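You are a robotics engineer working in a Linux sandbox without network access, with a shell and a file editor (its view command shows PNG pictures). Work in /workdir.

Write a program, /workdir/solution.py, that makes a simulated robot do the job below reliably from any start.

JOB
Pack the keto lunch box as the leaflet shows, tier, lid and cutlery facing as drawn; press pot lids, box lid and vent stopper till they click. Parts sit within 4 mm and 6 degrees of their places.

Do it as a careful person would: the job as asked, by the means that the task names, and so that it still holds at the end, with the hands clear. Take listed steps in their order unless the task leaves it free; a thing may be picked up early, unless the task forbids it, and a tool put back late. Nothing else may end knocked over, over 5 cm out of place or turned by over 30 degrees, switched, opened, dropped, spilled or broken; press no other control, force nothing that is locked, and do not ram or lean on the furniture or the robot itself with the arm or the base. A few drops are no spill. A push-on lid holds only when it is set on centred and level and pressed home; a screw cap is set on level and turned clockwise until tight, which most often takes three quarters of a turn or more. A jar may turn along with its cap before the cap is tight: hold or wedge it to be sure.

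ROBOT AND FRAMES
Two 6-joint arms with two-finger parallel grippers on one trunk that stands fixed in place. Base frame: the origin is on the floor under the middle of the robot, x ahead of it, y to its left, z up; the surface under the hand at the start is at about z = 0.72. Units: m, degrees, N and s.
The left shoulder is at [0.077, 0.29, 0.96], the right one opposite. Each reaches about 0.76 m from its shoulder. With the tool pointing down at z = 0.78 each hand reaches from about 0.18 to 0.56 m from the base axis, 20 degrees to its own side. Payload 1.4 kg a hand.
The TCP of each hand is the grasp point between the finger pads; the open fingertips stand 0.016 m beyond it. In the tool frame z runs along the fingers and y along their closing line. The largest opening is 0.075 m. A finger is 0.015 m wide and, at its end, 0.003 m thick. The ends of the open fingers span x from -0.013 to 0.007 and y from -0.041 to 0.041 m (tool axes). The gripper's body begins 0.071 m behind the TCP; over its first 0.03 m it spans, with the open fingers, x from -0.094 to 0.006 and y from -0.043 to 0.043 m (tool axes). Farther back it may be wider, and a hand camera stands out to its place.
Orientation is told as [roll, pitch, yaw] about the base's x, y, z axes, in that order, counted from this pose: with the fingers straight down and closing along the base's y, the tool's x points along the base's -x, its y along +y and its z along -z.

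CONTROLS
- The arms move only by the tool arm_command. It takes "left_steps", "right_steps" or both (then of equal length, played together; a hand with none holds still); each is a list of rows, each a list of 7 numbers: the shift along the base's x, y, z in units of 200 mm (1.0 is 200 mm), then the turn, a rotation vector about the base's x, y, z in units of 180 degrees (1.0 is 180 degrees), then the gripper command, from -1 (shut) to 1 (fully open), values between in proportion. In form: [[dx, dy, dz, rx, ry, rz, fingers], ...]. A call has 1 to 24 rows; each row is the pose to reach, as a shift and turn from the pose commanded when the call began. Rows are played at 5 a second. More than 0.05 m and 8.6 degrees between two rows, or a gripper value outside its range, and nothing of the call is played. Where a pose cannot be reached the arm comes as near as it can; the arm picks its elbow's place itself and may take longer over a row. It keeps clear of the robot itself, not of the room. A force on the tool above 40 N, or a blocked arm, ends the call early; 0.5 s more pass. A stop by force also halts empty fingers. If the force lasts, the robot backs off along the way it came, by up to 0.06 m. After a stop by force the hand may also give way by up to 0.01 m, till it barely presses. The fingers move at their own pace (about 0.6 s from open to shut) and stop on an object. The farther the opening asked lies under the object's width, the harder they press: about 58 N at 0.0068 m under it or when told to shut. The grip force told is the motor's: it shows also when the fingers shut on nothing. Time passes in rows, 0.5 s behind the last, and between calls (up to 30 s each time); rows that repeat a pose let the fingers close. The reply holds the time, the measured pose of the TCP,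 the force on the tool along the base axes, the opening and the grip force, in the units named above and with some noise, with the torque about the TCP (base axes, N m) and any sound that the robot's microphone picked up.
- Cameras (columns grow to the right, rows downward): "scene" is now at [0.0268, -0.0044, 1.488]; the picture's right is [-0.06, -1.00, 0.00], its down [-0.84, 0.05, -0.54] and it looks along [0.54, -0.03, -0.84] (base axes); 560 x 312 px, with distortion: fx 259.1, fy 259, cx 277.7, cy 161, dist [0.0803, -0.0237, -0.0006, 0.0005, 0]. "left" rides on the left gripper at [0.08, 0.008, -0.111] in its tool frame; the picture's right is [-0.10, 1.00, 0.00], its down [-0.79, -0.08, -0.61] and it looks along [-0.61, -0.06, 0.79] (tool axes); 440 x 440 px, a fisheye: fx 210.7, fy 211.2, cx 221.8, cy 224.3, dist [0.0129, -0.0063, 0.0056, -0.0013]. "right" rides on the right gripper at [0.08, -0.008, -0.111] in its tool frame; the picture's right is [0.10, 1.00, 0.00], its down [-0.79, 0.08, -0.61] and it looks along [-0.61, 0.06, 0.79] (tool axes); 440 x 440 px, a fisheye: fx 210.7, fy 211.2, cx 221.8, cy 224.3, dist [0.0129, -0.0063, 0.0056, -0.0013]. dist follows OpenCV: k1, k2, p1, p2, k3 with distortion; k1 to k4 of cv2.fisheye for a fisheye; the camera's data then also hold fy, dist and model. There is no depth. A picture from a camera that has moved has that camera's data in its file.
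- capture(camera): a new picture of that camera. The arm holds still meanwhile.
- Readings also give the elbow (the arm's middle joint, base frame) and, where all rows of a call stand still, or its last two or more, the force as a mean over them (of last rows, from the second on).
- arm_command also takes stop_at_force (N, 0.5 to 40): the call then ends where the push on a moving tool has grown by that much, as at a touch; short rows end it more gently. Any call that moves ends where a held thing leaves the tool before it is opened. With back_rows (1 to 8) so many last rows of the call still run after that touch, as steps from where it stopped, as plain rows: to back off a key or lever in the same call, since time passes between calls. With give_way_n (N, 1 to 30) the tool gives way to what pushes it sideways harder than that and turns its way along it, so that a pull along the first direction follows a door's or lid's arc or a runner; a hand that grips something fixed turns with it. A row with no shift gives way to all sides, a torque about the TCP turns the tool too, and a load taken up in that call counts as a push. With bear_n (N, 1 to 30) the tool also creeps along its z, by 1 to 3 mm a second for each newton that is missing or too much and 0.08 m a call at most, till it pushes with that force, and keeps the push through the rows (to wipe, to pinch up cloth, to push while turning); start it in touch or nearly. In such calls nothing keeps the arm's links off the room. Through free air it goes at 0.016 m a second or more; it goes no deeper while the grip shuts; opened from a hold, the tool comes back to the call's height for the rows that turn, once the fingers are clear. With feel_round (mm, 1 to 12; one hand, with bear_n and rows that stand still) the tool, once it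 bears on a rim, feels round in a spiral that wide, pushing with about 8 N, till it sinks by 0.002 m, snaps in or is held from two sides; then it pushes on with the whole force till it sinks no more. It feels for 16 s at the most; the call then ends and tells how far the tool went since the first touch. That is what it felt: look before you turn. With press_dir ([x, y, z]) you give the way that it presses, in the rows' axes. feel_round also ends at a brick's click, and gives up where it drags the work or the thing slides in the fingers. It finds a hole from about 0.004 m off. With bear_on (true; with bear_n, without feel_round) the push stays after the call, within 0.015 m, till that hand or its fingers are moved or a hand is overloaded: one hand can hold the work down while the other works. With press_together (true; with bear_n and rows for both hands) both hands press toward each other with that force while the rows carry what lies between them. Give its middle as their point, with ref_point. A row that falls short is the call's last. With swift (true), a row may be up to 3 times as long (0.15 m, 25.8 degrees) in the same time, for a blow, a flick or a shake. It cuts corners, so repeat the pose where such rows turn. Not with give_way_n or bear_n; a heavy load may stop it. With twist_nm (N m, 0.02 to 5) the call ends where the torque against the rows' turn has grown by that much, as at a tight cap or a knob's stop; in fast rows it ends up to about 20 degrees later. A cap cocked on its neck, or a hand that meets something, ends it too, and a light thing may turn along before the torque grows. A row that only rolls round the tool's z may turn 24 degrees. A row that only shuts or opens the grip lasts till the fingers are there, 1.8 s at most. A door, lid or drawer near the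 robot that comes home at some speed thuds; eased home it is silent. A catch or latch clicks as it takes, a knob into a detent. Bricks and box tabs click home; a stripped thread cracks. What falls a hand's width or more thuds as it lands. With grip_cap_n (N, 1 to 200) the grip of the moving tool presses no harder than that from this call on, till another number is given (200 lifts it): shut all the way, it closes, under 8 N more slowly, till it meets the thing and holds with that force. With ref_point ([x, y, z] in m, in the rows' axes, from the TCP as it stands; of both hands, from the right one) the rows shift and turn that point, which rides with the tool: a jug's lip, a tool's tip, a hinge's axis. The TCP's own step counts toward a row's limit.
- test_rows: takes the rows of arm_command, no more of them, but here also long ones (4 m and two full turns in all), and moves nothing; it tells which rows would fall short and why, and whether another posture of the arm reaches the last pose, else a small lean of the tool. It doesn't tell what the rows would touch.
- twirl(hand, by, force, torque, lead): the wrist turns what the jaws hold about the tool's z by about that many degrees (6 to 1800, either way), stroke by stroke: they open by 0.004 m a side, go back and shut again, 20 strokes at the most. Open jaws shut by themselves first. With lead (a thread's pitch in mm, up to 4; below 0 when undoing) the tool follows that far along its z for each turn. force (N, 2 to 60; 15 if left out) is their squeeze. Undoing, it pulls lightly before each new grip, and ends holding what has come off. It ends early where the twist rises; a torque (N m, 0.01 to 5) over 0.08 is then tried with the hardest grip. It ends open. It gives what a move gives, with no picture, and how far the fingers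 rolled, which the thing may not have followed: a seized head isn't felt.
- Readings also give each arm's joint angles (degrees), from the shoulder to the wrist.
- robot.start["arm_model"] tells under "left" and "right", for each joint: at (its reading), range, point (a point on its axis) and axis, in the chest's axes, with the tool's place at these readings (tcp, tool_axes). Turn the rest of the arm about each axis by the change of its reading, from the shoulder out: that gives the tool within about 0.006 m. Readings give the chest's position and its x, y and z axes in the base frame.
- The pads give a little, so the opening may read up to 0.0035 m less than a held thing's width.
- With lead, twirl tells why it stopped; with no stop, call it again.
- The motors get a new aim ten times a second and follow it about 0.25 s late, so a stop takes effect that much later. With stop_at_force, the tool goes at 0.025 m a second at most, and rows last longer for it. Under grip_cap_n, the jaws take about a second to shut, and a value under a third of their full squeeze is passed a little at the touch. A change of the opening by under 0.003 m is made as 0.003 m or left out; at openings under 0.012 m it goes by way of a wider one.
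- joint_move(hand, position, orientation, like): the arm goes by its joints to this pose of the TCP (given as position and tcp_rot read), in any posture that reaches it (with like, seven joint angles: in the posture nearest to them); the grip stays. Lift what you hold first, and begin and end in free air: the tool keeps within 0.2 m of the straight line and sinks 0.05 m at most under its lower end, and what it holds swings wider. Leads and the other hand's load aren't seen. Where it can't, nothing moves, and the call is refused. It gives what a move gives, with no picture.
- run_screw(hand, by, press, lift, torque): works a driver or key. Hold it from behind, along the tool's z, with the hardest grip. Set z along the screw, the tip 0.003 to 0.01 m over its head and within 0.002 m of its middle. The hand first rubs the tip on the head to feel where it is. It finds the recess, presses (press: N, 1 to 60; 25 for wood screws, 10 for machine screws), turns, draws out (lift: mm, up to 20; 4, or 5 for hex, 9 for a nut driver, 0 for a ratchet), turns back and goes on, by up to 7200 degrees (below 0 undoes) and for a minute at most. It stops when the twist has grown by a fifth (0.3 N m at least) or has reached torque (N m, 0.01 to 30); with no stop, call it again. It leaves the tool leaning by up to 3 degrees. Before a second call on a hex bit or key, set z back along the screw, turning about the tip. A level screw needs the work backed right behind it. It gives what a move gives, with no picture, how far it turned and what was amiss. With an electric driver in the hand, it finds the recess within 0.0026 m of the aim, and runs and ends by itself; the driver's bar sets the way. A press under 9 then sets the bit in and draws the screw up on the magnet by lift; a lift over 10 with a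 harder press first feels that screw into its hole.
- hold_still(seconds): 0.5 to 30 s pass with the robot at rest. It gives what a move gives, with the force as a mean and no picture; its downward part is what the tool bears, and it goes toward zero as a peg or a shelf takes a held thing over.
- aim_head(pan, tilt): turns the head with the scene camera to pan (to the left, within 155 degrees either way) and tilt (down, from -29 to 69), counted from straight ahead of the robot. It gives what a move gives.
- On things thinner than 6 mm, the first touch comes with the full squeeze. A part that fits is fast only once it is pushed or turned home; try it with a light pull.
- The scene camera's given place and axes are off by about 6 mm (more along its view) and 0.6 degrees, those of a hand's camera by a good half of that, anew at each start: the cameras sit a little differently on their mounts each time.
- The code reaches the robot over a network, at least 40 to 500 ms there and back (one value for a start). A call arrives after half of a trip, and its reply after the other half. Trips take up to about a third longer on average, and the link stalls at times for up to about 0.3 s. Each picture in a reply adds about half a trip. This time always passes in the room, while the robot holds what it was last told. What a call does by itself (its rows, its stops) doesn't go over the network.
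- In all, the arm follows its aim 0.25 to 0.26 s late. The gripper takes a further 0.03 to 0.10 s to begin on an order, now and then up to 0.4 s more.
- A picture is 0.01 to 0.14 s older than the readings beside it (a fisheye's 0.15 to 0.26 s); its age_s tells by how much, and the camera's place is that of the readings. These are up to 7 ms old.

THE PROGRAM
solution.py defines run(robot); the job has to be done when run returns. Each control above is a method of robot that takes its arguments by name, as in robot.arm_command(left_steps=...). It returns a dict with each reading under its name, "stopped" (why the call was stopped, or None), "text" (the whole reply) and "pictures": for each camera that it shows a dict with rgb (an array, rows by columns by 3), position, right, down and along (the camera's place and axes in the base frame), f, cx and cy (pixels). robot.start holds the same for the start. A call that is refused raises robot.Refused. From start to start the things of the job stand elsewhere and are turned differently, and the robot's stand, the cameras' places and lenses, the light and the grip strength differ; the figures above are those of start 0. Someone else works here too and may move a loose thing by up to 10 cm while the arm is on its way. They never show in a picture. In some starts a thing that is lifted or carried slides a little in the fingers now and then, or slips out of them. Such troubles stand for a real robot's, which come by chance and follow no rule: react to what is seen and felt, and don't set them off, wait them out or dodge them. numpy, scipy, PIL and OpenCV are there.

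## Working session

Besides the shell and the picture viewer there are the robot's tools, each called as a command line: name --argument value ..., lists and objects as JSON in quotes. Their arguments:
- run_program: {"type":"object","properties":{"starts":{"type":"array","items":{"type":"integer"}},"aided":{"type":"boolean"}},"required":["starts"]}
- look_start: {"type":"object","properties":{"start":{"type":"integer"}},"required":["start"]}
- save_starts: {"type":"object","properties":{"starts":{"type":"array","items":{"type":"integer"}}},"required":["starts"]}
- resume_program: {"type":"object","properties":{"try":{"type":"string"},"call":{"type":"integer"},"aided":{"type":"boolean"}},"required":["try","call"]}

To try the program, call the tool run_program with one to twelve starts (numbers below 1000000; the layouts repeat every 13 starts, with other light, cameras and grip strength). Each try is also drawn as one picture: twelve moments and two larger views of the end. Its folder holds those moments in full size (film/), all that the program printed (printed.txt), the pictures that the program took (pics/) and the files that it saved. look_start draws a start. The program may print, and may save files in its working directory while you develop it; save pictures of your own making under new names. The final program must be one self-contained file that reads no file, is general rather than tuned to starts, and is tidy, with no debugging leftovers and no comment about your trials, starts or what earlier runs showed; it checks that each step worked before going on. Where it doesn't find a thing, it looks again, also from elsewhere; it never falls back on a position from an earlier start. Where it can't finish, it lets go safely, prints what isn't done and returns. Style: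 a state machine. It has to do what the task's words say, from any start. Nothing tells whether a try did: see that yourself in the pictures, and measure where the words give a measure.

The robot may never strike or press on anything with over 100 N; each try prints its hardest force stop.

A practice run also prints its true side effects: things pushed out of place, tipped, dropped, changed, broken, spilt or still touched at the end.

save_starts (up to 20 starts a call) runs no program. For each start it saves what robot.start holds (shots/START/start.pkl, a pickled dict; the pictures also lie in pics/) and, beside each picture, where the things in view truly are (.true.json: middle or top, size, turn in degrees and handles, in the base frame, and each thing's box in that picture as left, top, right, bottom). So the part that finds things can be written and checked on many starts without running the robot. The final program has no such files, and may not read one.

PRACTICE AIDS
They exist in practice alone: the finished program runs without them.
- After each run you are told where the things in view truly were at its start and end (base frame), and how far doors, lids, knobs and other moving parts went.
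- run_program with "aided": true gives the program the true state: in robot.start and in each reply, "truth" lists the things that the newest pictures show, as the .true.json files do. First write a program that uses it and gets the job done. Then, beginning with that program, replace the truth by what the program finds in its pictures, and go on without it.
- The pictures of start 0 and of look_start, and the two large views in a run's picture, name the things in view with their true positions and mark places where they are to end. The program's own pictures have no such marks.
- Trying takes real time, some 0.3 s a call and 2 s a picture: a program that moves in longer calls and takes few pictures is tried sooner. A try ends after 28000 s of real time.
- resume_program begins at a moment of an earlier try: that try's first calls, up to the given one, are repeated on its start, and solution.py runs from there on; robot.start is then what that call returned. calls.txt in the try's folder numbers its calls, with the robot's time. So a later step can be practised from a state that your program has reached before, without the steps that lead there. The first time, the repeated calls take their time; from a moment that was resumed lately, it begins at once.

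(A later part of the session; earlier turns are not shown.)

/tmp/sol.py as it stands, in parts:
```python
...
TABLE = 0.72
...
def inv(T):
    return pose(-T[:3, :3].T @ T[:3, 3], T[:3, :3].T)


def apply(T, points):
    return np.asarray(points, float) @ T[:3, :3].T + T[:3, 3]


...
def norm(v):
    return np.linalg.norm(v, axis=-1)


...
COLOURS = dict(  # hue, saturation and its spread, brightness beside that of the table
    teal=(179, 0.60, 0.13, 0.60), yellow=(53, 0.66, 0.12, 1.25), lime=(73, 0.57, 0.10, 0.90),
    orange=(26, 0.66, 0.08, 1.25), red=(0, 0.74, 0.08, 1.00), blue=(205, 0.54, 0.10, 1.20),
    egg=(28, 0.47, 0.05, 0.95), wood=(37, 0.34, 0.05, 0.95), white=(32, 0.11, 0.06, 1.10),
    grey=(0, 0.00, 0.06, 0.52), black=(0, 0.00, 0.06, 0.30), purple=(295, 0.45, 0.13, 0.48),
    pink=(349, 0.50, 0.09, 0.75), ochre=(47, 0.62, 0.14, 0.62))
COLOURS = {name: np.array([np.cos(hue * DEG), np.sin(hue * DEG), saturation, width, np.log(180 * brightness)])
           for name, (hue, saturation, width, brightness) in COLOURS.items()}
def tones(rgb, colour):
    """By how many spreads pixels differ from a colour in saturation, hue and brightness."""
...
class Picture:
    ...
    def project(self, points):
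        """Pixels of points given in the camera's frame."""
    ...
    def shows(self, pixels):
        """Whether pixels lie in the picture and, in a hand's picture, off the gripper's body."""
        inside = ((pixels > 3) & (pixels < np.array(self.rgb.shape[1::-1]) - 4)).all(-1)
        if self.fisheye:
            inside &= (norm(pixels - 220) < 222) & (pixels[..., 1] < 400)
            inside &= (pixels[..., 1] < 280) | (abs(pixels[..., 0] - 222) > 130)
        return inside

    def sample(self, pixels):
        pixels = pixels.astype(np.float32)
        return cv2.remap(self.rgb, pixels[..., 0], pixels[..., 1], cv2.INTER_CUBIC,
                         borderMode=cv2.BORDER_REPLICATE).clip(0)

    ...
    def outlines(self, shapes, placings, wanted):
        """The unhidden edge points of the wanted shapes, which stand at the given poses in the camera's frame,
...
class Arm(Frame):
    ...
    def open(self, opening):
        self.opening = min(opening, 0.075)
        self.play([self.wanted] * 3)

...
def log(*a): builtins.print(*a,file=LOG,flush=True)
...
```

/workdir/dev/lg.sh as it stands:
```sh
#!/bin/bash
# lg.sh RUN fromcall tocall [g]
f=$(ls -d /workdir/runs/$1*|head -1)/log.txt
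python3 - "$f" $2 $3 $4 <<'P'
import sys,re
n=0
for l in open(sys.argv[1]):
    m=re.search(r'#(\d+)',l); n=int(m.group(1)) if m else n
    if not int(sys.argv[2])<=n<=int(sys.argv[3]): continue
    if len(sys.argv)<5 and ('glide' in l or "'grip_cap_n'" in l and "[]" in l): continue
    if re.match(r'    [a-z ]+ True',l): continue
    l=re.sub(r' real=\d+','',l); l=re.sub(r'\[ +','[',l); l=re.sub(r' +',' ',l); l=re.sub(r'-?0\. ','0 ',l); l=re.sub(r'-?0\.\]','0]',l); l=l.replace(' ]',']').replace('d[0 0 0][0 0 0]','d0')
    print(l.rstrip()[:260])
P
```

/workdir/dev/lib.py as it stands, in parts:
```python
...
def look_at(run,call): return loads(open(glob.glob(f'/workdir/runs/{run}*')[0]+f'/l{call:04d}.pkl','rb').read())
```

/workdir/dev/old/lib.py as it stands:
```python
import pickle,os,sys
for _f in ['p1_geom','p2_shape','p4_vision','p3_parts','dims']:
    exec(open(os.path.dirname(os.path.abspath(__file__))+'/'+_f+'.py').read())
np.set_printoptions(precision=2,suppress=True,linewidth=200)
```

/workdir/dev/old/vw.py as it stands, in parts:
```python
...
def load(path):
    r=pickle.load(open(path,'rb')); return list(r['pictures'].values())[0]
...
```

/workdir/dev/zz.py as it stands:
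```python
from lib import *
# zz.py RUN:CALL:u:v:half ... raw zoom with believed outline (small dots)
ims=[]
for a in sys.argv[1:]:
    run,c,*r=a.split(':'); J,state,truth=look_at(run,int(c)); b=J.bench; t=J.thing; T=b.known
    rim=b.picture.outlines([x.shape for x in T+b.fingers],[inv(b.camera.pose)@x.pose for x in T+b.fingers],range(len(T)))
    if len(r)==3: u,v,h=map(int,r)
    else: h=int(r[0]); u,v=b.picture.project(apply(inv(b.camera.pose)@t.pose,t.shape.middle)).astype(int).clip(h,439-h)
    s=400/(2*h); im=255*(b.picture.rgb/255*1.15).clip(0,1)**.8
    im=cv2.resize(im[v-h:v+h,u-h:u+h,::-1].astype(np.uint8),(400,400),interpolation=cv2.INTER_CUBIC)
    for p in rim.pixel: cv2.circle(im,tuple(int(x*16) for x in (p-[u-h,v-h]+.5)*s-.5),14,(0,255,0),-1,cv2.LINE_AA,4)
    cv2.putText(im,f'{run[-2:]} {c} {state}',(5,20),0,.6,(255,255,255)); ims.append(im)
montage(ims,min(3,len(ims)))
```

```bash
cd /workdir; f() { dev/lg.sh $1 $2 $3 $4 | grep -v "'grip_cap" | sed -e 's/cam\[[^]]*\]//; s/| cradle [^|]*//; s/| ice pack [^|]*//; s/| cheese [^|]*//g' | cut -c1-215; }; f 023_start33 518 533; f 023_start33 557 585;  echo; f 023_start27 520 550; echo; f 023_start29 548 560
```

```text
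 look #520  | box 44 0.60 d0 | tier 212 0.83 d[0 0 -0.1][0.1 0 0] | err[0.6 -5.6 3.1] tilt 0.3/1 | off[-0.7 -0.4 10.2][0.1 0.3 -0.3] lift 10.9 Fz -0.2 w 2.6
lower 13 tier #520 t=1617
 look #522  | box 42 0.50 d0 | tier 212 0.83 d0 | err[1.3 -6.4 2.4] tilt 0.3/0 | off[0.2 -0.7 0.5][0.1 -0.1 -0.1] lift 0.7 Fz -1.0 w 2.6
release 13 tier #522 t=1623
check 13 tier #526 t=1633
 look #527  | box 41 0.51 d[-0.2 -0.1 0][0 0 0] | tier 238 0.70 d[-0.8 -0.8 -0.8][-0.8 -0.2 0] | err[0.6 -6. 2.2] tilt 1.1/0 | off[0.1 -1.7 -0.8][-0.8 -0.2 -0.1] lift 0.6 Fz -2.7 w 14.5
 look #530  | box 0 0.00 d0 | tier 258 0.56 d[-2.1 -0.3 4.3][-6.6 0.1 -0.5] | err[3.2 -3.9 6.2] tilt 7.7/0 | off[-2. -1.9 3.5][-7.4 -0.1 -0.6] lift 13.8 Fz 0.6 w 14
 look #532  | box 0 0.00 d0 | tier 300 0.53 d[2.2 1.3 -1.5][2.3 -0.2 0.5] | err[3.3 -6. 4.7] tilt 5.4/0 | off[0.2 -0.9 1.9][-5.1 -0.3 -0.1] lift 9.4 Fz -0.7 w 14.5
 errors 1:0.31 2:0.67 7:0.52 8:0.44 13:0.85
 truth [0.335, -0.376, 0.81] [0.786, 0.834] -90.0 0
next_step 13 tier #532 t=1648
plan 13 tier #532 t=1648
 grasp right lean 4 yaw -90 -> -90 [262.8 -383.2 830] [260.5 -383.3 821.4]
approach 13 tier #532 t=1648
 look #557  | box 0 0.00 d0 | tier 299 0.54 d[2.4 0.9 -1.2][1.6 0 0.6] | err[2.8 -5.1 4.9] tilt 5.4/0 | off[0.9 0.5 2.][-5.1 -0.4 -0.1] lift 9.8 Fz -0.4 w 14.5
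 errors 1:0.31 2:0.67 7:0.51 8:0.44 13:0.88
 truth [0.337, -0.377, 0.81] [0.786, 0.834] -90.0 0
next_step 14 tier #557 t=1725
seek 14 almond cup #557 t=1725
 look #559 cam
 look #561 
 look #563 
 look #565 
next_step 14 almond cup #565 t=1741
plan 14 almond cup #565 t=1741
 grasp right lean 4 yaw -130 -> -50 [477. -573.9 746.2] [340.5 -302.3 828.6]
approach 14 almond cup #565 t=1741
 look #568  | almond cup 56 0.49 d[-6.5 4. 0.1][0 0 0] | err[-3.7 -9. -11.9] tilt 0.0/0
pick 14 almond cup #568 t=1755
 look #570  | almond cup 70 0.21 d[-0.3 -0.3 0.1][0 0 0] | err[-4. -9.3 -11.7] tilt 0.0/0
next_step 14 almond cup #570 t=1761
plan 14 almond cup #570 t=1761
 grasp right lean 4 yaw 20 -> -50 [472.2 -568.9 746.4] [339.8 -303.2 828.8]
approach 14 almond cup #570 t=1761
 look #573  | almond cup 70 0.38 d[10.1 6.9 -0.6][0 -0.1 0] | err[6.1 -2.4 -12.4] tilt 0.1/0
next_step 14 almond cup #573 t=1778
plan 14 almond cup #573 t=1778
 grasp right lean 8 yaw -10 -> -60 [481.6 -562.5 745.8] [339. -302.8 828.7]
approach 14 almond cup #573 t=1778
 look #575  | almond cup 71 0.41 d[0.6 -5.2 -0.3][-0.2 -0.1 0] | err[6.7 -7.6 -12.6] tilt 0.3/0
pick 14 almond cup #575 t=1787
 look #577  | almond cup 68 0.23 d[0 0.1 0][0 0 0] | err[6.7 -7.5 -12.6] tilt 0.3/0
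next_step 14 almond cup #577 t=1793
plan 14 almond cup #577 t=1793
 grasp right lean 8 yaw 0 -> -60 [482.3 -567.5 745.5] [339. -302.6 828.5]
approach 14 almond cup #577 t=1793
 look #579  | almond cup 72 0.47 d[0.3 4.2 -0.4][0 -0.1 0] | err[7. -3.4 -13.] tilt 0.4/0
pick 14 almond cup #579 t=1802
 look #581  | almond cup 68 0.27 d0 | err[7. -3.3 -13.] tilt 0.4/0
next_step 14 almond cup #581 t=1808
plan 14 almond cup #581 t=1808
 grasp right lean 8 yaw 0 -> -60 [482.5 -563.3 745.1] [338.9 -302.6 828.4]
approach 14 almond cup #581 t=1808
 look #583  | almond cup 72 0.31 d[0 0.1 0][0 0 0] | err[7. -3.3 -13.] tilt 0.4/0
next_step 14 almond cup #583 t=1816
seek 14 almond cup #583 t=1816
 look #585 

 look #521  | almond cup 71 0.60 d[0 0.1 0][0 0 0] | err[5.4 -2.8 0.1] tilt 0.1/0
pick 14 almond cup #521 t=1772
 look #523  | almond cup 69 0.49 d[-0.1 0.1 0.1][0 0 0] | err[5.4 -2.7 0.2] tilt 0.1/0
 look #527  | err[6.1 -2.6 0.2] tilt 0.5/0
carry 14 almond cup #528 t=1797
 look #530  | almond cup 53 0.78 d0 | err[6.7 -1.7 -0.2] tilt 2.1/2 | off[273.1 -61.9 55.2][0.9 1.7 50.5] lift 56.6 Fz -3.5 w 50.3
 look #532  | box 57 0.47 d[-0.1 0 0][0 0 0] | almond cup 53 0.77 d0 | err[6. -2.5 0.3] tilt 0.6/0 | off[3.5 1.9 65.4][-0.1 0.1 0.2] lift 65.4 Fz -0.9 w 50.3
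align 14 almond cup #533 t=1812
 look #535  | box 51 0.55 d[-0.1 0 0][0 0 0] | almond cup 53 0.71 d0 | err[4.8 -3.2 0.6] tilt 0.5/0 | off[0.1 -0.1 9.6][-0.1 -0.1 0.1] lift 9.7 Fz -1.2 w 50.3
lower 14 almond cup #535 t=1818
 look #537  | box 58 0.55 d0 | almond cup 53 0.74 d0 | err[5.4 -3.3 0.3] tilt 0.3/0 | off[0.6 0.4 0.2][0 -0.2 0] lift 0.3 Fz 0.7 w 50.3
release 14 almond cup #537 t=1825
check 14 almond cup #541 t=1836
 look #542  | box 44 0.49 d[-0.4 -0.7 0][0 0 0] | almond cup 60 0.27 d[0.1 0 -0.3][-0.1 0.1 0] | err[4.5 -2.1 1.] tilt 0.3/0 | off[0.6 0.1 -0.3][-0.1 0.1 -0.1] lift -0.2 Fz -2.6 w 57.3
 look #544  | box 29 0.34 d[-0.7 -1.4 0][0 0 0.5] | almond cup 56 0.36 d[-2.9 -2.1 -2.2][-1. 0.8 0] | err[-0.7 -0.4 -0.8] tilt 1.4/0 | off[-2.3 -1.9 -2.5][-1.2 0.8 -0.
 look #546  | box 0 0.00 d[0.6 0.8 0][0 0 -0.2] | almond cup 54 0.25 d[-0.5 -0.4 -0.1][0.1 -0.2 0] | err[-0.3 -0.9 -0.9] tilt 1.3/0 | off[-2.8 -2.4 -2.5][-1.1 0.7 0]
 errors 1:0.53 2:0.42 7:0.27 8:0.49 14:1.05
 truth [0.332, -0.297, 0.809] [0.795, 0.823] -140.0 0
next_step 14 almond cup #546 t=1847
plan 14 almond cup #546 t=1847
 grasp right lean 4 yaw -60 -> -50 [332.7 -299. 824.2] [335.8 -299.6 826.8]
approach 14 almond cup #546 t=1847
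 look #549  | almond cup 59 0.31 d[0.2 0.2 -0.2][-0.1 0.1 0] | err[-0.6 -0.8 -0.8] tilt 1.4/0
next_step 14 almond cup #549 t=1862
seek 14 almond cup #549 t=1862

 look #548  | box 0 0.00 d0 | tier 253 0.89 d[-0.1 0.2 0.1][0.1 -0.1 0.1] | err[7.2 -3. 2.6] tilt 0.8/0 | off[0.8 -0.7 0][-0.4 0 -0.2] lift 0.6 Fz -0.2 w 14.4
 look #550  | box 0 0.00 d0 | tier 291 0.93 d[0 0 0.1][0.2 0 0.1] | err[7.2 -3. 2.7] tilt 0.6/0 | off[0.9 -0.6 0.1][-0.2 0 -0.1] lift 0.5 Fz -0.3 w 14.4
 errors 1:0.56 2:0.53 7:0.39 8:0.32 13:0.25
 truth [0.331, -0.38, 0.81] [0.786, 0.834] -91.0 0
next_step 14 tier #550 t=1670
seek 14 almond cup #550 t=1670
 look #552 
next_step 14 almond cup #552 t=1676
plan 14 almond cup #552 t=1676
 grasp right lean 4 yaw 20 -> -50 [484.9 -561.6 760.3] [339.5 -306. 827.3]
approach 14 almond cup #552 t=1676
 look #554  | almond cup 54 0.73 d[-0.5 0 1.1][0 0 0] | err[8.2 -2. 3.3] tilt 0.0/0
pick 14 almond cup #554 t=1688
 look #556  | almond cup 70 0.47 d[0.6 0 -1.6][-0.1 0 0] | err[8.8 -2. 1.7] tilt 0.1/0
```

```bash
cd /workdir/dev; timeout 200 python3 zz.py 023_start27:523:70 023_start27:542:70 023_start27:544:70 023_start33:570:70 023_start33:530:200 023_start33:532:200
```

```text
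(no output)
```

View /workdir/v/a.png

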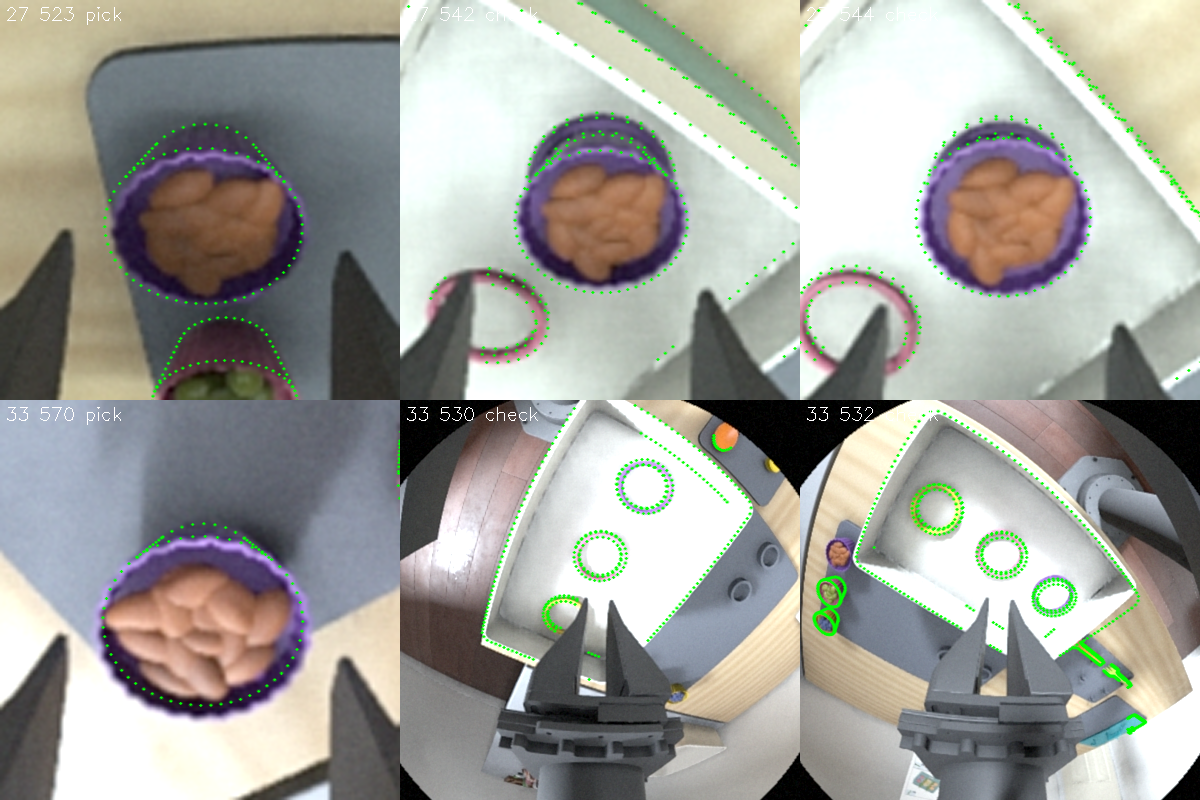

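```bash
cd /workdir/dev; cat > t32.py <<'EOF'
from lib import *
# inside colours of things per start (right camera), and wood colour from the start picture
OUT={}
for d in sorted(glob.glob('/workdir/runs/023*')+glob.glob('/workdir/runs/021*')):
    run=os.path.basename(d); calls=sorted(int(f[-8:-4]) for f in glob.glob(d+'/l[0-9]*.pkl'))
    C={}
    for c in calls[3::4]:
        J,state,truth=look_at(run,c); b=J.bench
        if b.camera is not b.arms['right'].camera: continue
        T=b.known; rim=b.picture.outlines([x.shape for x in T+b.fingers],[inv(b.camera.pose)@x.pose for x in T+b.fingers],range(len(T)))
        rgb=b.picture.sample((rim.pixel-2.2*rim.normal)[None])[0]
        for i,t in enumerate(T):
            k=(rim.owner==i)&rim.outline&(rim.colour==t.shape.colour).all(1)&(norm(rim.point)<.3)
            if k.sum()>20: C.setdefault(t.name,[]).append(rgb[k])
    OUT[run]=dict(C={k:np.vstack(v) for k,v in C.items()},light=b.light)
pickle.dump(OUT,open('/tmp/cols.pkl','wb'))
EOF
timeout 550 python3 t32.py; ls ../runs/023_start27/pics | head -8; python3 - <<'EOF'
import pickle,numpy as np,cv2
O=pickle.load(open('/tmp/cols.pkl','rb'))
names=['box','tier','cradle','ice pack','pot','egg','cheese','pot lid','almond cup','olive cup','blueberry cup','divider','spoon']
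print(' '*12,' '.join('%-9s'%n[:9] for n in names))
for r,o in O.items():
    s=''
    for n in names:
        if n in o['C']:
            c=o['C'][n]; c=c[c.max(1)*o['light']['right']<250]; top=c.max(1)+8; u=np.median((c[:,0]-(c[:,1]+c[:,2])/2)/top); v=np.median(.866*(c[:,1]-c[:,2])/top)
            s+=' %3.0f %.2f '%(np.degrees(np.arctan2(v,u))%360,np.hypot(u,v))
        else: s+=' '*10
    print(r[2:3],r[-2:],'%.2f'%o['light']['right'],'  ',s)
EOF
```

```text
000_left.json
000_left.png
000_right.json
000_right.png
000_scene.json
000_scene.png
004_scene.json
004_scene.png
             box       tier      cradle    ice pack  pot       egg       cheese    pot lid   almond cu olive cup blueberry divider   spoon    
1 13 1.29     180 0.38             47 0.59  209 0.50   38 0.09   28 0.44    1 0.66   22 0.65  287 0.32  352 0.42   44 0.57   72 0.57   23 0.67 
1 14 1.21     178 0.40             49 0.63  208 0.51   38 0.12            360 0.61   26 0.67                                 70 0.44   24 0.67 
1 17 1.18     172 0.31             46 0.64  208 0.48   30 0.13   26 0.44    1 0.72   22 0.70  297 0.30  352 0.40             71 0.56   25 0.69 
1 18 1.21     182 0.43             48 0.58  210 0.57   37 0.09   28 0.45    0 0.70   26 0.65  283 0.37  345 0.38             76 0.44   24 0.67 
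1 19 1.06     182 0.38             51 0.56  208 0.54   77 0.03   31 0.41  359 0.61   24 0.62  278 0.31  345 0.38   48 0.56   77 0.55   26 0.64 
1 21 1.03     176 0.35             47 0.59  207 0.51   43 0.12   29 0.46    2 0.66   23 0.68  286 0.22  354 0.42   45 0.60   71 0.51   23 0.68 
1 22 1.20     175 0.34             47 0.59  207 0.49   38 0.11   28 0.46    1 0.66   22 0.65  285 0.34  351 0.44   44 0.61   72 0.59   24 0.69 
1 25 0.98     180 0.33   44 0.15   50 0.59  207 0.53   53 0.06   31 0.43  360 0.64   24 0.63            347 0.39   46 0.57   74 0.47   25 0.66 
3 26 1.20     170 0.33   36 0.16   46 0.63  205 0.48   37 0.16   27 0.49    1 0.70   23 0.69  298 0.31  355 0.46   43 0.63   68 0.57   24 0.70 
3 27 1.06     181 0.39  148 0.05   56 0.57  208 0.57  146 0.06   36 0.39  359 0.61   28 0.61  263 0.31  344 0.33   54 0.52   82 0.46   29 0.60 
3 28 1.03     182 0.39   61 0.03   50 0.62  206 0.51   61 0.04   31 0.40  359 0.61   24 0.64  271 0.30  347 0.37   48 0.53   76 0.52   25 0.65 
3 29 1.19     170 0.35   48 0.11   49 0.61  205 0.52   49 0.12   30 0.47    1 0.65   24 0.66  287 0.30  353 0.41   46 0.60   71 0.55   25 0.66 
3 30 1.15     177 0.33             46 0.63  208 0.50   28 0.14   26 0.47    1 0.66   22 0.69  298 0.31  355 0.40             68 0.55   24 0.69 
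3 31 1.30     177 0.34   35 0.10   47 0.58  210 0.49   34 0.11   27 0.45  360 0.60   22 0.65  288 0.30  352 0.41   44 0.58   68 0.54   23 0.65 
3 32 1.05     187 0.43   30 0.02   51 0.59  211 0.56   45 0.01   28 0.41  358 0.66   23 0.64  270 0.36  342 0.39   46 0.57   75 0.52   24 0.66 
3 33 0.94     188 0.50  194 0.21   54 0.58  207 0.52  189 0.05   32 0.38  357 0.63   26 0.64  265 0.33  336 0.36   50 0.55   79 0.49   27 0.64 
3 34 1.36     177 0.38   51 0.05   51 0.55  208 0.52   46 0.08   32 0.46    0 0.65   24 0.62  282 0.31  351 0.38   45 0.56   71 0.54   25 0.61 
3 35 1.20     175 0.33   39 0.11   48 0.61  207 0.50   41 0.11   29 0.46    1 0.66   23 0.67  284 0.35  351 0.42   44 0.60   71 0.55   24 0.68 
3 36 1.06     183 0.45  125 0.03   53 0.57  207 0.53  117 0.04   33 0.40  359 0.59   26 0.62  266 0.35  343 0.36   51 0.59   79 0.50   26 0.65 
3 37 1.14     175 0.38   78 0.06   51 0.60  207 0.55   63 0.08   31 0.44    0 0.64   25 0.64  277 0.32  350 0.39   48 0.58   75 0.54   25 0.66 
```

```bash
cd /workdir/dev; cat > t33.py <<'EOF'
from lib import *
O=pickle.load(open('/tmp/cols.pkl','rb'))
def load(f):
    j=json.load(open(f[:-3]+'json')); j['rgb']=cv2.imread(f)[...,::-1]; return j
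R=[]
for r,o in O.items():
    s=r+' '
    row=[]
    for cam in('right','left','scene'):
        p=Picture(load(f'/workdir/runs/{r}/pics/000_{cam}.png'))
        points = apply(inv(p.camera), np.mgrid[0.25:0.7:60j, -0.6:0.55:150j, TABLE:TABLE:1j].reshape(3, -1).T)
        px=p.project(points); rgb=p.sample(px[None,p.shows(px)&(points[:,2]>0)])[0]
        k=(norm(tones(rgb,COLOURS['wood'])[...,:2])<3.5)&(rgb.max(1)>90)&(rgb.max(1)<245); w=np.median(np.log(rgb[k][:,[0,2]]/rgb[k][:,1:2]),0)
        s+=f' {cam} {k.sum():4d} {(rgb.max(1)>245).sum():4d} {w}'; row+=list(w)
    for n in('pot','almond cup','box'):
        c=o['C'].get(n); 
        if c is None: row+=[np.nan]*2; continue
        c=c[c.max(1)*o['light']['right']<250]+1; w=np.median(np.log(c[:,[0,2]]/c[:,1:2]),0); s+=f' {n[:3]} {w}'; row+=list(w)
    print(s); R.append(row)
R=np.array(R); print(np.nanmean(R,0),np.nanstd(R,0)); print(np.nanstd(R[:,6:]-np.tile(R[:,:2],3),0))
EOF
timeout 200 python3 t33.py
```

```text
021_start13  right 1934  518 [ 0.18 -0.29] left 3760  447 [ 0.14 -0.25] scene 4188   11 [ 0.2  -0.31] pot [ 0.05 -0.08] alm [0.42 0.5 ] box [-0.53 -0.  ]
021_start14  right 2282  123 [ 0.14 -0.27] left 3004 3060 [ 0.19 -0.29] scene 4773  209 [ 0.17 -0.31] pot [ 0.05 -0.1 ] box [-0.59 -0.02]
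021_start17  right 3356   66 [ 0.19 -0.3 ] left 3754    2 [ 0.11 -0.25] scene 3769  517 [ 0.2  -0.28] pot [ 0.08 -0.09] alm [0.49 0.49] box [-0.4  -0.06]
021_start18  right 2268  216 [ 0.14 -0.27] left 4109    0 [ 0.16 -0.28] scene 4027  155 [ 0.19 -0.33] pot [ 0.04 -0.07] alm [0.51 0.74] box [-0.63  0.02]
021_start19  right 2093    0 [ 0.11 -0.24] left 3816  318 [ 0.15 -0.29] scene 3648    0 [ 0.18 -0.29] pot [-0.01 -0.04] alm [0.44 0.58] box [-0.52  0.02]
021_start21  right 1973    3 [ 0.17 -0.32] left 3917    0 [ 0.16 -0.31] scene 3508    2 [ 0.18 -0.31] pot [ 0.05 -0.11] alm [0.34 0.37] box [-0.51 -0.03]
021_start22  right 1974  198 [ 0.18 -0.3 ] left 3823  583 [ 0.18 -0.31] scene 3762  366 [ 0.17 -0.3 ] pot [ 0.06 -0.09] alm [0.51 0.63] box [-0.49 -0.04]
021_start25  right 2577    0 [ 0.14 -0.29] left 4188   85 [ 0.18 -0.3 ] scene 4063   73 [ 0.16 -0.29] pot [ 0.01 -0.07] box [-0.45 -0.  ]
023_start26  right 2563   75 [ 0.19 -0.33] left 4353  308 [ 0.18 -0.33] scene 3985  251 [ 0.23 -0.31] pot [ 0.08 -0.14] alm [0.49 0.5 ] box [-0.48 -0.08]
023_start27  right 1573   79 [ 0.04 -0.24] left 3949  878 [ 0.11 -0.29] scene 4031  911 [ 0.16 -0.32] pot [-0.07 -0.04] alm [0.23 0.52] box [-0.54  0.01]
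023_start28  right 2712    0 [ 0.13 -0.27] left 4343   50 [ 0.17 -0.31] scene 4056  523 [ 0.17 -0.31] pot [-0.   -0.04] alm [0.32 0.51] box [-0.55  0.01]
023_start29  right 2139  115 [ 0.14 -0.31] left 4072  241 [ 0.11 -0.27] scene 3686  814 [ 0.18 -0.32] pot [ 0.03 -0.13] alm [0.39 0.48] box [-0.51 -0.08]
023_start30  right 3590   83 [ 0.21 -0.32] left 3925   16 [ 0.16 -0.3 ] scene 3729   67 [ 0.12 -0.27] pot [ 0.1 -0.1] alm [0.52 0.47] box [-0.47 -0.02]
023_start31  right 2507 1127 [ 0.18 -0.27] left 4387   88 [ 0.18 -0.28] scene 4020  667 [ 0.18 -0.29] pot [ 0.06 -0.08] alm [0.4 0.5] box [-0.46 -0.02]
023_start32  right 2318   28 [ 0.13 -0.2 ] left 3439  199 [ 0.14 -0.21] scene 3674  647 [ 0.14 -0.23] pot [ 0.01 -0.01] alm [0.39 0.65] box [-0.61  0.06]
023_start33  right 1693 1121 [ 0.1  -0.21] left 3895  145 [ 0.14 -0.23] scene 3762  803 [ 0.16 -0.23] pot [-0.04  0.01] alm [0.39 0.53] box [-0.73  0.08]
023_start34  right  710 1677 [ 0.12 -0.26] left 2709 1744 [ 0.15 -0.29] scene 2374 2438 [ 0.18 -0.31] pot [ 0.03 -0.08] alm [0.38 0.5 ] box [-0.54 -0.02]
023_start35  right 2775  196 [ 0.17 -0.3 ] left 4049   60 [ 0.15 -0.3 ] scene 4062   26 [ 0.16 -0.3 ] pot [ 0.05 -0.1 ] alm [0.47 0.58] box [-0.47 -0.04]
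023_start36  right 2213   28 [ 0.09 -0.25] left 4331  143 [ 0.17 -0.28] scene 4189   50 [ 0.14 -0.3 ] pot [-0.04 -0.04] alm [0.31 0.59] box [-0.65  0.03]
023_start37  right 2050  128 [ 0.11 -0.28] left 4142    0 [ 0.13 -0.32] scene 4283   85 [ 0.18 -0.32] pot [-0.   -0.09] alm [0.36 0.55] box [-0.54 -0.05]
[ 0.14 -0.28  0.15 -0.29  0.17 -0.3   0.03 -0.07  0.41  0.54 -0.53 -0.01] [0.04 0.03 0.02 0.03 0.02 0.03 0.04 0.04 0.08 0.08 0.07 0.04]
[0.02 0.02 0.05 0.07 0.06 0.02]
```

```bash
cd /workdir; f() { dev/lg.sh $1 $2 $3 $4 | grep -v "'grip_cap" | sed -e 's/cam\[[^]]*\]//; s/| cradle [^|]*//; s/| ice pack [^|]*//; s/| cheese [^|]*//g; s/| box [^|]*//; s/(the readings.*measured one//' | cut -c1-215; }; f 023_start26 640 665; echo;  f 023_start27 742 760; f 023_start27 795 815; echo; f 023_start35 750 775
```

```text
carry 18 stopper #640 t=1864
 look #642  | stopper 18 0.86 d0 | off[-178. 293.5 33.3][-0.9 1. 50.2] lift 32.8 Fz -2.3 w 20.0
 look #644  | stopper 18 0.88 d0 | off[-2.2 0 39.8][-0.4 0.8 -0.1] lift 40.0 Fz -0.3 w 20.0
align 18 stopper #645 t=1876
 look #647  | stopper 18 0.88 d0 | off[-0.6 -0.6 11.8][0 -0.1 -0.3] lift 11.9 Fz 0.3 w 20.0
lower 18 stopper #647 t=1881
 look #649  | stopper 18 0.89 d0 | off[0.3 0.2 0.9][0.2 -0.3 0] lift 1.0 Fz 0.3 w 20.0
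press 18 stopper #649 t=1887
 #650 {} ['heard: snap'] w 0.02 g 58.4 F [0.5, 0.2, 9.2]
 press #650 10 N miss [-1. -0.2 0.9][0 0.1 -0.2] F [0.5, 0.2, 9.2]
 look #651  | stopper 13 0.86 d[-0.1 -0.1 0.7][0.4 -1.3 0] | off[0.3 0.3 -0.5][0.5 -1.5 0.1] lift -0.2 Fz 9.2 w 20.0
release 18 stopper #651 t=1894
check 18 stopper #655 t=1903
 look #656  | stopper 40 0.92 d[0 -0.1 0.2][0 -0.1 0] | off[0 -0.1 0.2][0 -0.1 0] lift 0.2 Fz -1.7 w 27.0
 look #658  | stopper 40 0.92 d[0 0.1 0.2][-0.1 -0.1 0] | off[0 0.1 0.4][-0.1 -0.1 0] lift 0.4 Fz 0.2 w 27.0
 errors 1:0.45 2:0.46 7:0.37 8:0.32 18:0.10
next_step 19 stopper #658 t=1907
plan 19 spoon #658 t=1907
 grasp right lean 4 yaw 91 -> 90 [386.6 -114.6 749.2] [376.9 -364. 860.1]
approach 19 spoon #658 t=1907
 look #661  | spoon 90 0.92 d0 | err[-1.2 0.1 0.3] tilt 0.3/0
pick 19 spoon #661 t=1917
 look #663  | spoon 90 0.88 d0 | err[-1.2 0.1 0.3] tilt 0.3/0

 look #743  | stopper 17 0.92 d0 | off[0.1 4. 43.2][0 0.4 0.1] lift 43.3 Fz -1.7 w 20.0
align 18 stopper #744 t=2475
 look #746  | stopper 17 0.91 d0 | off[0.5 0.2 13.8][0 -0.2 0.1] lift 13.9 Fz 0.0 w 20.0
lower 18 stopper #746 t=2480
 look #748  | stopper 17 0.92 d0 | off[0.6 0.2 1.7][0 -0.3 -0.3] lift 1.8 Fz 0.4 w 20.0
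press 18 stopper #748 t=2487
 press #749 10 N miss [-0.2 1. 0.7][-0.1 0.2 0.2] F [-0.4, 0.9, 9.2]
 look #750  | stopper 18 0.93 d[-1. -0.3 1.4][0 -0.2 0] | off[-0.4 -0.2 1.][0.3 -0.3 -0.2] lift 1.0 Fz 9.2 w 20.0
 press #751 18 N miss [0.5 0.4 -0.1][-0.1 0.1 0.3] F [-3.4, 0.4, 17.8]
 look #752  | stopper 18 0.91 d0 | off[-0.4 0 0.7][0.2 0 -0.3] lift 0.7 Fz 17.8 w 20.0
 press #753 25 N miss [-0.1 -0.4 0.4][-0.3 0 0.3] F [-0.3, 0.0, 25.2]
 look #754  | stopper 18 0.92 d0 | off[-0.6 -0.1 0.3][0.3 0.1 -0.4] lift 0.3 Fz 25.2 w 20.0
 press #755 32 N miss [2.3 -0.8 4.][-0.8 -0.6 0.4] F [-2.5, 0.4, 30.3]
 look #756  | stopper 17 0.92 d0 | off[-1.1 -0.3 -2.3][0.2 0.7 -0.4] lift -2.1 Fz 30.3 w 20.0
retry 18 stopper #757 t=2518
align 18 stopper #758 t=2524
 press #795 10 N miss [0.3 -0.4 -1.4][0.1 0 -0.1] F [-3.0, 1.0, 9.5]
 look #796  | stopper 18 0.92 d0 | off[-0.4 -0.1 1.6][0 -0.1 0] lift 1.6 Fz 9.5 w 20.0
 press #797 18 N miss [0.6 0.3 -0.6][-0.2 0.1 0.2] F [-1.3, 0.9, 17.6]
 look #798  | stopper 18 0.91 d0 | off[-0.6 -0.3 0.9][0.2 0.1 -0.2] lift 1.0 Fz 17.6 w 20.0
 press #799 25 N miss [-0.3 -0.9 0][-0.4 0 0] F [-1.2, 0.4, 24.8]
 look #800  | stopper 18 0.93 d0 | off[-0.7 -0.3 1.][0.3 0.1 -0.2] lift 1.0 Fz 24.8 w 20.0
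 press #801 32 N miss [2.9 -0.4 3.2][-0.6 -0.5 0.4] F [-0.5, 0.0, 30.7]
 look #802  | stopper 17 0.92 d0 | off[-0.7 -0.4 -1.][0.2 0.4 -0.3] lift -0.9 Fz 30.7 w 20.0
release 18 stopper #802 t=2685
 #804 {} ['heard: snap'] w 0.027 g 0.1 F [-0.7, -0.3, 1.2]
check 18 stopper #806 t=2697
 look #807  | stopper 37 0.92 d[0.2 -0.1 0.2][0 0 0] | off[0.2 -0.1 0.2][0 0 0] lift 0.2 Fz -1.8 w 27.0
 look #809  | stopper 40 0.92 d[-0.1 0 0.2][0 -0.1 0] | off[0 -0.1 0.4][0 -0.1 0] lift 0.5 Fz -0.5 w 27.0
 look #811  | stopper 40 0.92 d[0 0 0.1][0.1 0 0] | off[0.1 -0.1 0.6][0.1 -0.1 0] lift 0.6 Fz -1.1 w 27.0
 errors 1:0.53 2:0.42 7:0.27 8:0.49 18:0.14
next_step 19 stopper #811 t=2709
plan 19 spoon #811 t=2709
 grasp right lean 4 yaw 90 -> 90 [390.1 -115.5 749.4] [380.6 -361.4 858.8]
approach 19 spoon #811 t=2709
 look #813  | spoon 90 0.93 d0 | err[2.3 -0.8 0.6] tilt 0.5/0
pick 19 spoon #813 t=2715
 look #815  | spoon 90 0.92 d0 | err[2.3 -0.8 0.6] tilt 0.5/0

 press #750 18 N miss [0.6 0.5 1.2][0 -0.2 0.2] F [1.8, 0.0, 17.4]
 look #751  | stopper 15 0.91 d0 | off[-0.2 -0.5 0.1][-0.2 0.1 -0.2] lift 0.1 Fz 17.4 w 20.0
 press #752 25 N miss [1. -0.3 1.3][-0.1 -0.4 0.3] F [0.9, 0.0, 24.2]
 look #753  | stopper 15 0.89 d0 | off[-0.2 -0.5 0.1][-0.3 0.3 -0.4] lift 0.2 Fz 24.2 w 20.0
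 press #754 32 N miss [2.6 -0.6 3.1][-0.3 -1. 0.5] F [2.3, -1.1, 30.4]
 look #755  | stopper 14 0.90 d0 | off[-0.2 -0.5 -1.1][-0.5 0.5 -0.4] lift -1.0 Fz 30.4 w 20.0
retry 18 stopper #756 t=2542
 #757 {} ['heard: snap'] w 0.02 g 57.4 F [-0.8, 0.0, -3.0]
align 18 stopper #757 t=2548
 look #761  | stopper 17 0.90 d0 | off[-0.5 -0.4 3.2][-0.3 0.5 0] lift 3.4 Fz -4.3 w 20.0
lower 18 stopper #761 t=2565
 #762 {} ['heard: pop'] w 0.02 g 57.4 F [2.2, -0.8, 0.2]
 look #763  | stopper 17 0.90 d0 | off[-0.2 -1.1 4.5][0 0 0.2] lift 4.5 Fz 0.2 w 20.0
press 18 stopper #763 t=2572
release 18 stopper #763 t=2572
check 18 stopper #767 t=2583
 look #768  | stopper 40 0.92 d[0.1 -0.3 0.3][0 0 0] | off[0.1 -0.3 0.3][0 0 0] lift 0.3 Fz -2.2 w 26.9
 look #770  | stopper 40 0.92 d[0 0.1 0.3][-0.1 -0.1 0] | off[0.1 -0.2 0.5][0 -0.1 0] lift 0.6 Fz 0.2 w 26.9
 look #772  | stopper 40 0.93 d[-0.1 0.1 0.2][0 0 0] | off[0.1 -0.1 0.7][0 -0.2 0] lift 0.8 Fz -0.4 w 26.9
 errors 1:0.48 2:0.51 7:0.55 8:0.40 18:0.19
next_step 19 stopper #772 t=2594
plan 19 spoon #772 t=2594
 grasp right lean -0 yaw 90 -> 89 [400.7 -114.9 749.] [380.2 -363.2 860.2]
approach 19 spoon #772 t=2594
 look #774  | spoon 90 0.93 d0 | err[12.7 -0.9 0.2] tilt 0.4/0
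pick 19 spoon #774 t=2600
```

```bash
cd /workdir; f() { dev/lg.sh $1 $2 $3 $4 | grep -v "'grip_cap" | sed -e 's/cam\[[^]]*\]//; s/| cradle [^|]*//; s/| ice pack [^|]*//; s/| cheese [^|]*//g; s/| box [^|]*//; s/(the readings.*measured one//' | cut -c1-215; }; f 023_start37 578 620 g; echo; f 023_start33 155 184 g; echo; f 023_start36 180 198 g; echo;  f 023_start35 147 162; grep -l "left the\|thud\|slipp" runs/023*/log.txt
```

```text
 look #578  | blueberry cup 51 0.85 d[-0.1 0 -0.4][-1.3 1.7 0] | err[-3.3 -4.1 1.1] tilt 2.0/0 | off[0.4 0.3 -1.6][0.4 1.6 0.2] lift
 errors 1:0.58 2:0.55 7:0.36 8:0.41 16:0.44
 truth [0.339, -0.451, 0.809] [0.795, 0.823] -100.0 0
next_step 17 blueberry cup #578 t=1823
plan 17 lid #578 t=1823
 grasp left lean 12 yaw -2 -> -90 [565.4 394.9 755.3] [270 40.1 747.2]
approach 17 lid #579 t=1828
 look #581  | lid 148 0.87 d0
pick 17 lid #581 t=1832
 glide #582 miss [0.7 0.9 1.5][-0.1 -0.2 0] bias [0 0 0][0 0 0] F [0.3, -0.7, -0.2]
 look #583  | lid 89 0.86 d[-0.3 0 0][0 0 0]
 glide #584 miss [-1.1 0.4 -0.5][-0.1 0.2 0.3] bias [0.3 0.5 0.7][0 -0.1 0] F [-0.3, -0.1, -0.3]
 look #586 
 glide #587 miss [5.2 0.1 11.][0.2 -1.3 -0.3] bias [-0.2 0.7 0.5][-0.1 0 0.1] F [4.0, 1.4, -1.7]
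carry 17 lid #587 t=1853
 #588 {} ['stopped in row 5 (left hand): the held thing left the tool; the commanded pose is now the measured one'] w 0.0 g 45.3 F [8.5, 1.3, 1.6]
recover 17 lid #588 t=1855
 glide #591 miss [0.9 -0.3 -1.][0 -0.2 0] bias [0 0 0][0 0 0] F [5.1, 0.4, 1.5]
lost 17 lid #591 t=1863
withdraw 17 lid #591 t=1863
 glide #593 miss [11.1 2.3 14.4][0.7 -3.2 -0.1] bias [0 0 0][0 0 0] F [3.1, 1.0, -0.3]
next_step 17 lid #594 t=1872
seek 17 lid #594 t=1872
 look #596 
next_step 17 lid #596 t=1874
plan 17 lid #596 t=1874
 grasp left lean 8 yaw -1 -> -90 [540.3 396. 755.1] [270 39.4 747.2]
approach 17 lid #596 t=1874
 look #598  | lid 148 0.89 d[0.1 -0.4 0.1][0 0 0]
pick 17 lid #598 t=1880
 glide #599 miss [-0.6 0.4 -2.][0 0.3 0] bias [0 0 0][0 0 0] F [-5.3, -1.2, 0.0]
 look #600  | lid 99 0.87 d[-0.3 -0.4 0.3][0 0 0]
 glide #601 miss [1. -0.5 0.6][-0.1 -0.2 -0.1] bias [-0.3 0.2 -1.][0 0.2 0] F [-6.5, -0.7, -0.7]
 look #603 
 glide #604 miss [3.4 0.2 10.1][0.4 -1. -0.1] bias [0.2 0 -0.7][0 0.1 -0.1] F [10.4, 2.4, -2.3]
carry 17 lid #604 t=1900
 #605 {} ['stopped in row 5 (left hand): the held thing left the tool; the commanded pose is now the measured one'] w 0.0 g 45.4 F [4.1, -0.1, 1.6]
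recover 17 lid #605 t=1902
 glide #608 miss [0.9 -0.2 2.7][0 -0.3 -0.2] bias [0 0 0][0 0 0] F [-4.9, -1.1, -1.0]
lost 17 lid #608 t=1911
withdraw 17 lid #608 t=1911
 glide #610 miss [3.6 0.7 1.7][0.2 -0.6 0.1] bias [0 0 0][0 0 0] F [-0.3, 0.5, -0.1]
next_step 17 lid #611 t=1919
seek 17 lid #611 t=1919
 look #613 
next_step 17 lid #613 t=1922
plan 17 lid #613 t=1922
 grasp left lean 4 yaw -1 -> -90 [526.8 393.7 755.2] [270 38.7 747.1]
approach 17 lid #613 t=1922
 look #615  | lid 142 0.89 d[0.2 -0.9 -0.1][0 0 -0.1]
pick 17 lid #615 t=1927
 glide #616 miss [-1.4 1.1 -2.3][-0.1 0.4 0.3] bias [0 0 0][0 0 0] F [-1.9, 0.1, 0.3]
 look #617  | lid 112 0.90 d[-0.3 0 0.2][0 0 0]
 glide #618 miss [0.3 0.4 -0.3][0 -0.1 0.1] bias [-0.7 0.5 -1.1][0 0.2 0.1] F [-10.1, -1.4, 1.4]
 look #620 

 look #155  | pot 58 0.85 d[0 0.7 -0.4][0.9 0.1 0] | err[0.4 -6.2 1.4] tilt 1.4/0 | off[-0.5 1.8 -0.9][1.7 0.2 -0.1] lift -0.3 Fz 0.2 w 49.5
 errors 1:0.28 2:0.43 4:0.40
 truth [0.373, -0.296, 0.744] [0.724, 0.764] -71.0 0
 truth [0.301, -0.296, 0.744] [0.724, 0.764] 140.0 0
next_step 5 pot #155 t=478
plan 5 egg #155 t=478
 grasp right lean 20 yaw 0 -> 0 [559.2 -323.2 765.] [371.5 -381.2 761.6]
approach 5 egg #155 t=478
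 look #157  | egg 30 0.88 d0 | err[0.8 -5.2 -0.3] tilt 0.1/0
pick 5 egg #157 t=489
 glide #158 miss [0 -0.6 1.2][0 0 -0.2] bias [0 0 0][0 0 0] F [-1.8, 0.2, -0.2]
 look #159  | egg 34 0.88 d[0.1 0 0][0 0 0] | err[0.9 -5.2 -0.3] tilt 0.1/0
 glide #160 miss [1.4 1.1 -1.8][0.1 -0.1 -0.1] bias [0 -0.3 0.6][0 0 -0.1] F [1.6, -0.7, -0.8]
 glide #161 miss [0.8 0.1 2.6][-0.1 -0.3 0.1] bias [0.7 0.2 -0.3][0.1 -0.1 -0.1] F [1.3, 0.4, 0.1]
 look #164  | err[1.2 -5.6 0.1] tilt 0.2/0
 glide #165 miss [2.2 -0.6 6.7][0.1 -0.7 -0.2] bias [1.1 0.3 1.][0 -0.2 -0.1] F [3.8, -0.2, -1.7]
carry 5 egg #165 t=516
 look #168  | egg 28 0.82 d0 | err[1.3 -4.9 0.5] tilt 2.0/2 | off[180 56.4 81.2][-0.3 1.3 -0.3] lift 79.6 Fz -2.2 w 41.8
 look #170  | egg 28 0.74 d0 | err[1.3 -5.1 1.1] tilt 1.9/2 | off[-2.4 1.1 89.7][0 1.2 -0.7] lift 90.2 Fz -0.2 w 41.8
 glide #171 miss [1. -0.5 1.][0 -0.3 0.1] bias [1.1 0.3 1.][0 -0.2 -0.1] F [0.5, 0.0, -1.1]
align 5 egg #171 t=528
 glide #172 miss [0.2 -0.1 0][-0.2 0 -0.1] bias [1.6 0 1.5][0 -0.4 0] F [-3.4, 1.4, 0.0]
 look #173  | egg 17 0.74 d0 | err[0.9 -6. 0.9] tilt 0.6/1 | off[-0.1 -0.1 10.6][0.1 -0.1 0] lift 10.6 Fz 0.0 w 41.8
lower 5 egg #173 t=534
 glide #174 miss [-0.9 0.2 -2.9][0.2 0.3 0.1] bias [1.7 0 1.5][-0.1 -0.4 0] F [-0.3, 0.4, 0.3]
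 look #175  | egg 14 0.73 d0 | err[0.4 -6.3 0.7] tilt 0.5/1 | off[0.8 -0.5 1.4][-0.1 -0.2 -0.2] lift 1.4 Fz 0.3 w 41.8
release 5 egg #175 t=540
 glide #178 miss [2.8 -0.1 3.7][-0.1 -0.6 0.1] bias [0 0 0][0 0 0] F [0.9, -0.4, -1.9]
check 5 egg #179 t=550
 look #180  | egg 25 0.80 d[-0.2 0.9 0.1][-0.2 0 0] | err[-0.6 -5.7 1.4] tilt 0.7/9 | off[0.5 0.9 0.1][-0.2 0 0] lift 0.2 Fz -2.4 w 48.8
 look #182  | egg 16 0.42 d[0.1 -3.9 -0.2][-0.6 -0.9 0] | err[-1. -9.3 1.3] tilt 0.8/9 | off[0.6 -2.9 -0.1][-0.8 -0.9 0] lift 0.4 Fz -0.2 w
 look #184  | egg 16 0.68 d[-0.5 2.9 1.5][0.9 0.7 0] | err[-1.1 -6.6 2.8] tilt 0.5/9 | off[0.1 0 1.4][0.1 -0.2 0] lift 1.5 Fz -0.4 w 48.8
 errors 1:0.30 2:0.51 5:0.36
 truth [0.374, -0.374, 0.753] [0.721, 0.785] -89.0 9
next_step 6 egg #184 t=562
plan 6 egg #184 t=562
 grasp right lean 8 yaw -30 -> 0 [560.8 -246.6 765.1] [301.6 -381. 762.6]
approach 6 egg #184 t=562

 look #181  | pot 59 0.89 d0 | err[0 -12.2 0.3] tilt 1.8/2 | off[-22.2 304.7 81.9][-1.1 1.6 130.3] lift 81.9 Fz -2.4 w 42.6
 look #184  | pot 59 0.83 d0 | err[2. -10.2 -0.7] tilt 1.0/1 | off[0.1 -1.2 94.1][-0.6 -0.2 0.7] lift 94.3 Fz -0.2 w 42.3
 glide #185 miss [0.5 0.9 0.6][0.1 0 -0.1] bias [0.5 -1. 1.3][0 -0.1 -0.1] F [-1.9, 0.6, -1.1]
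align 4 pot #185 t=566
 glide #186 miss [0.1 0.1 -0.8][0.3 0.1 0] bias [0.8 -0.5 1.6][0 -0.2 -0.2] F [1.3, 0.2, -1.1]
 look #187  | pot 52 0.72 d0 | err[1.3 -10.6 -0.8] tilt 0.5/0 | off[0.4 0.5 11.][0.3 -0.1 -0.1] lift 11.1 Fz -1.1 w 42.3
lower 4 pot #187 t=571
 glide #188 miss [-1.6 0.1 -1.6][0 0.2 0.2] bias [0.8 -0.5 1.2][0.2 -0.1 -0.2] F [-1.4, 0.0, -1.3]
 look #189  | pot 46 0.65 d0 | err[0.8 -10.4 -1.] tilt 0.2/0 | off[-0.9 1.5 0.9][0.2 0.2 -0.3] lift 1.0 Fz -1.3 w 42.3
release 4 pot #189 t=577
 glide #192 miss [3. -1.1 3.2][0.1 -0.5 -0.1] bias [0 0 0][0 0 0] F [-1.1, 0.3, -0.3]
check 4 pot #193 t=586
 look #194  | pot 57 0.91 d[1.1 2.6 -0.6][8.4 -0.3 0] | err[1.9 -11.5 0.4] tilt 8.2/5 | off[-0.3 4.2 -0.6][8.4 -0.3 -0.3] lift 2.6 Fz -2.8 w 50.5
 look #196  | pot 65 0.91 d[0 0.5 -0.2][0.7 0 0] | err[2.2 -11.8 0.2] tilt 9.0/5 | off[-0.3 4.7 -0.7][9.1 -0.3 -0.3] lift 2.7 Fz -0.5 w 50.5
 look #198  | pot 65 0.79 d[-0.7 -1.2 0.8][-1.3 1.1 0] | err[2.2 -10.9 0.9] tilt 7.7/5 | off[-1. 3.4 -0.1][7.8 0.8 -0.2] lift 2.9 Fz -0.9 w 50.5
 errors 1:0.45 2:0.72 4:1.31
 truth [0.371, -0.287, 0.744] [0.724, 0.764] -70.0 0
 truth [0.299, -0.286, 0.745] [0.723, 0.768] 136.0 5
next_step 4 pot #198 t=595
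plan 4 pot #198 t=595
 grasp right lean 4 yaw -40 -> -50 [301.3 -297.2 763.9] [302. -299. 764.]
approach 4 pot #198 t=595

 look #147  | pot 57 0.92 d[-0.2 0.3 0.1][0.4 0.3 0] | err[10.9 -4.4 1.2] tilt 1.3/0 | off[0.9 -0.9 -0.7][-1. -0.4 0] lift -0.2 Fz -0.9 w 4
 errors 1:0.46 2:0.68 3:0.29
 truth [0.362, -0.295, 0.744] [0.724, 0.764] -121.0 0
next_step 4 pot #147 t=499
plan 4 pot #147 t=499
 grasp right lean 0 yaw -110 -> -40 [552.3 -485.4 766.3] [302.6 -299.2 764.3]
approach 4 pot #147 t=499
 look #150  | pot 71 0.87 d[0.1 0 0][0 0 0] | err[10.1 -5.6 0.3] tilt 0.4/0
pick 4 pot #150 t=514
 look #152  | pot 71 0.07 d[0.1 0 0][0 0 0] | err[79.1 22.4 0.3] tilt 0.4/0
next_step 4 pot #152 t=521
plan 4 pot #152 t=521
 grasp right lean 0 yaw -110 -> -40 [552.4 -485.4 766.3] [302.7 -299.4 764.4]
approach 4 pot #152 t=521
 look #154  | pot 71 0.07 d[0.1 0 0][0 0 0] | err[79.2 22.4 0.3] tilt 0.4/0
next_step 4 pot #154 t=529
seek 4 pot #154 t=529
 look #157 
next_step 4 pot #157 t=537
plan 4 pot #157 t=537
 grasp right lean -0 yaw 40 -> -40 [485.6 -509.5 767.] [302.6 -299.5 764.4]
approach 4 pot #157 t=537
 look #159  | pot 70 0.93 d[-0.1 0.4 -0.1][0 0 0] | err[10 -4.4 0.9] tilt 0.1/0
pick 4 pot #159 t=548
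 look #161  | pot 71 0.93 d[-0.1 -0.1 -0.1][0 0 0] | err[9.9 -4.5 0.8] tilt 0.1/0
runs/023_start37/log.txt
```

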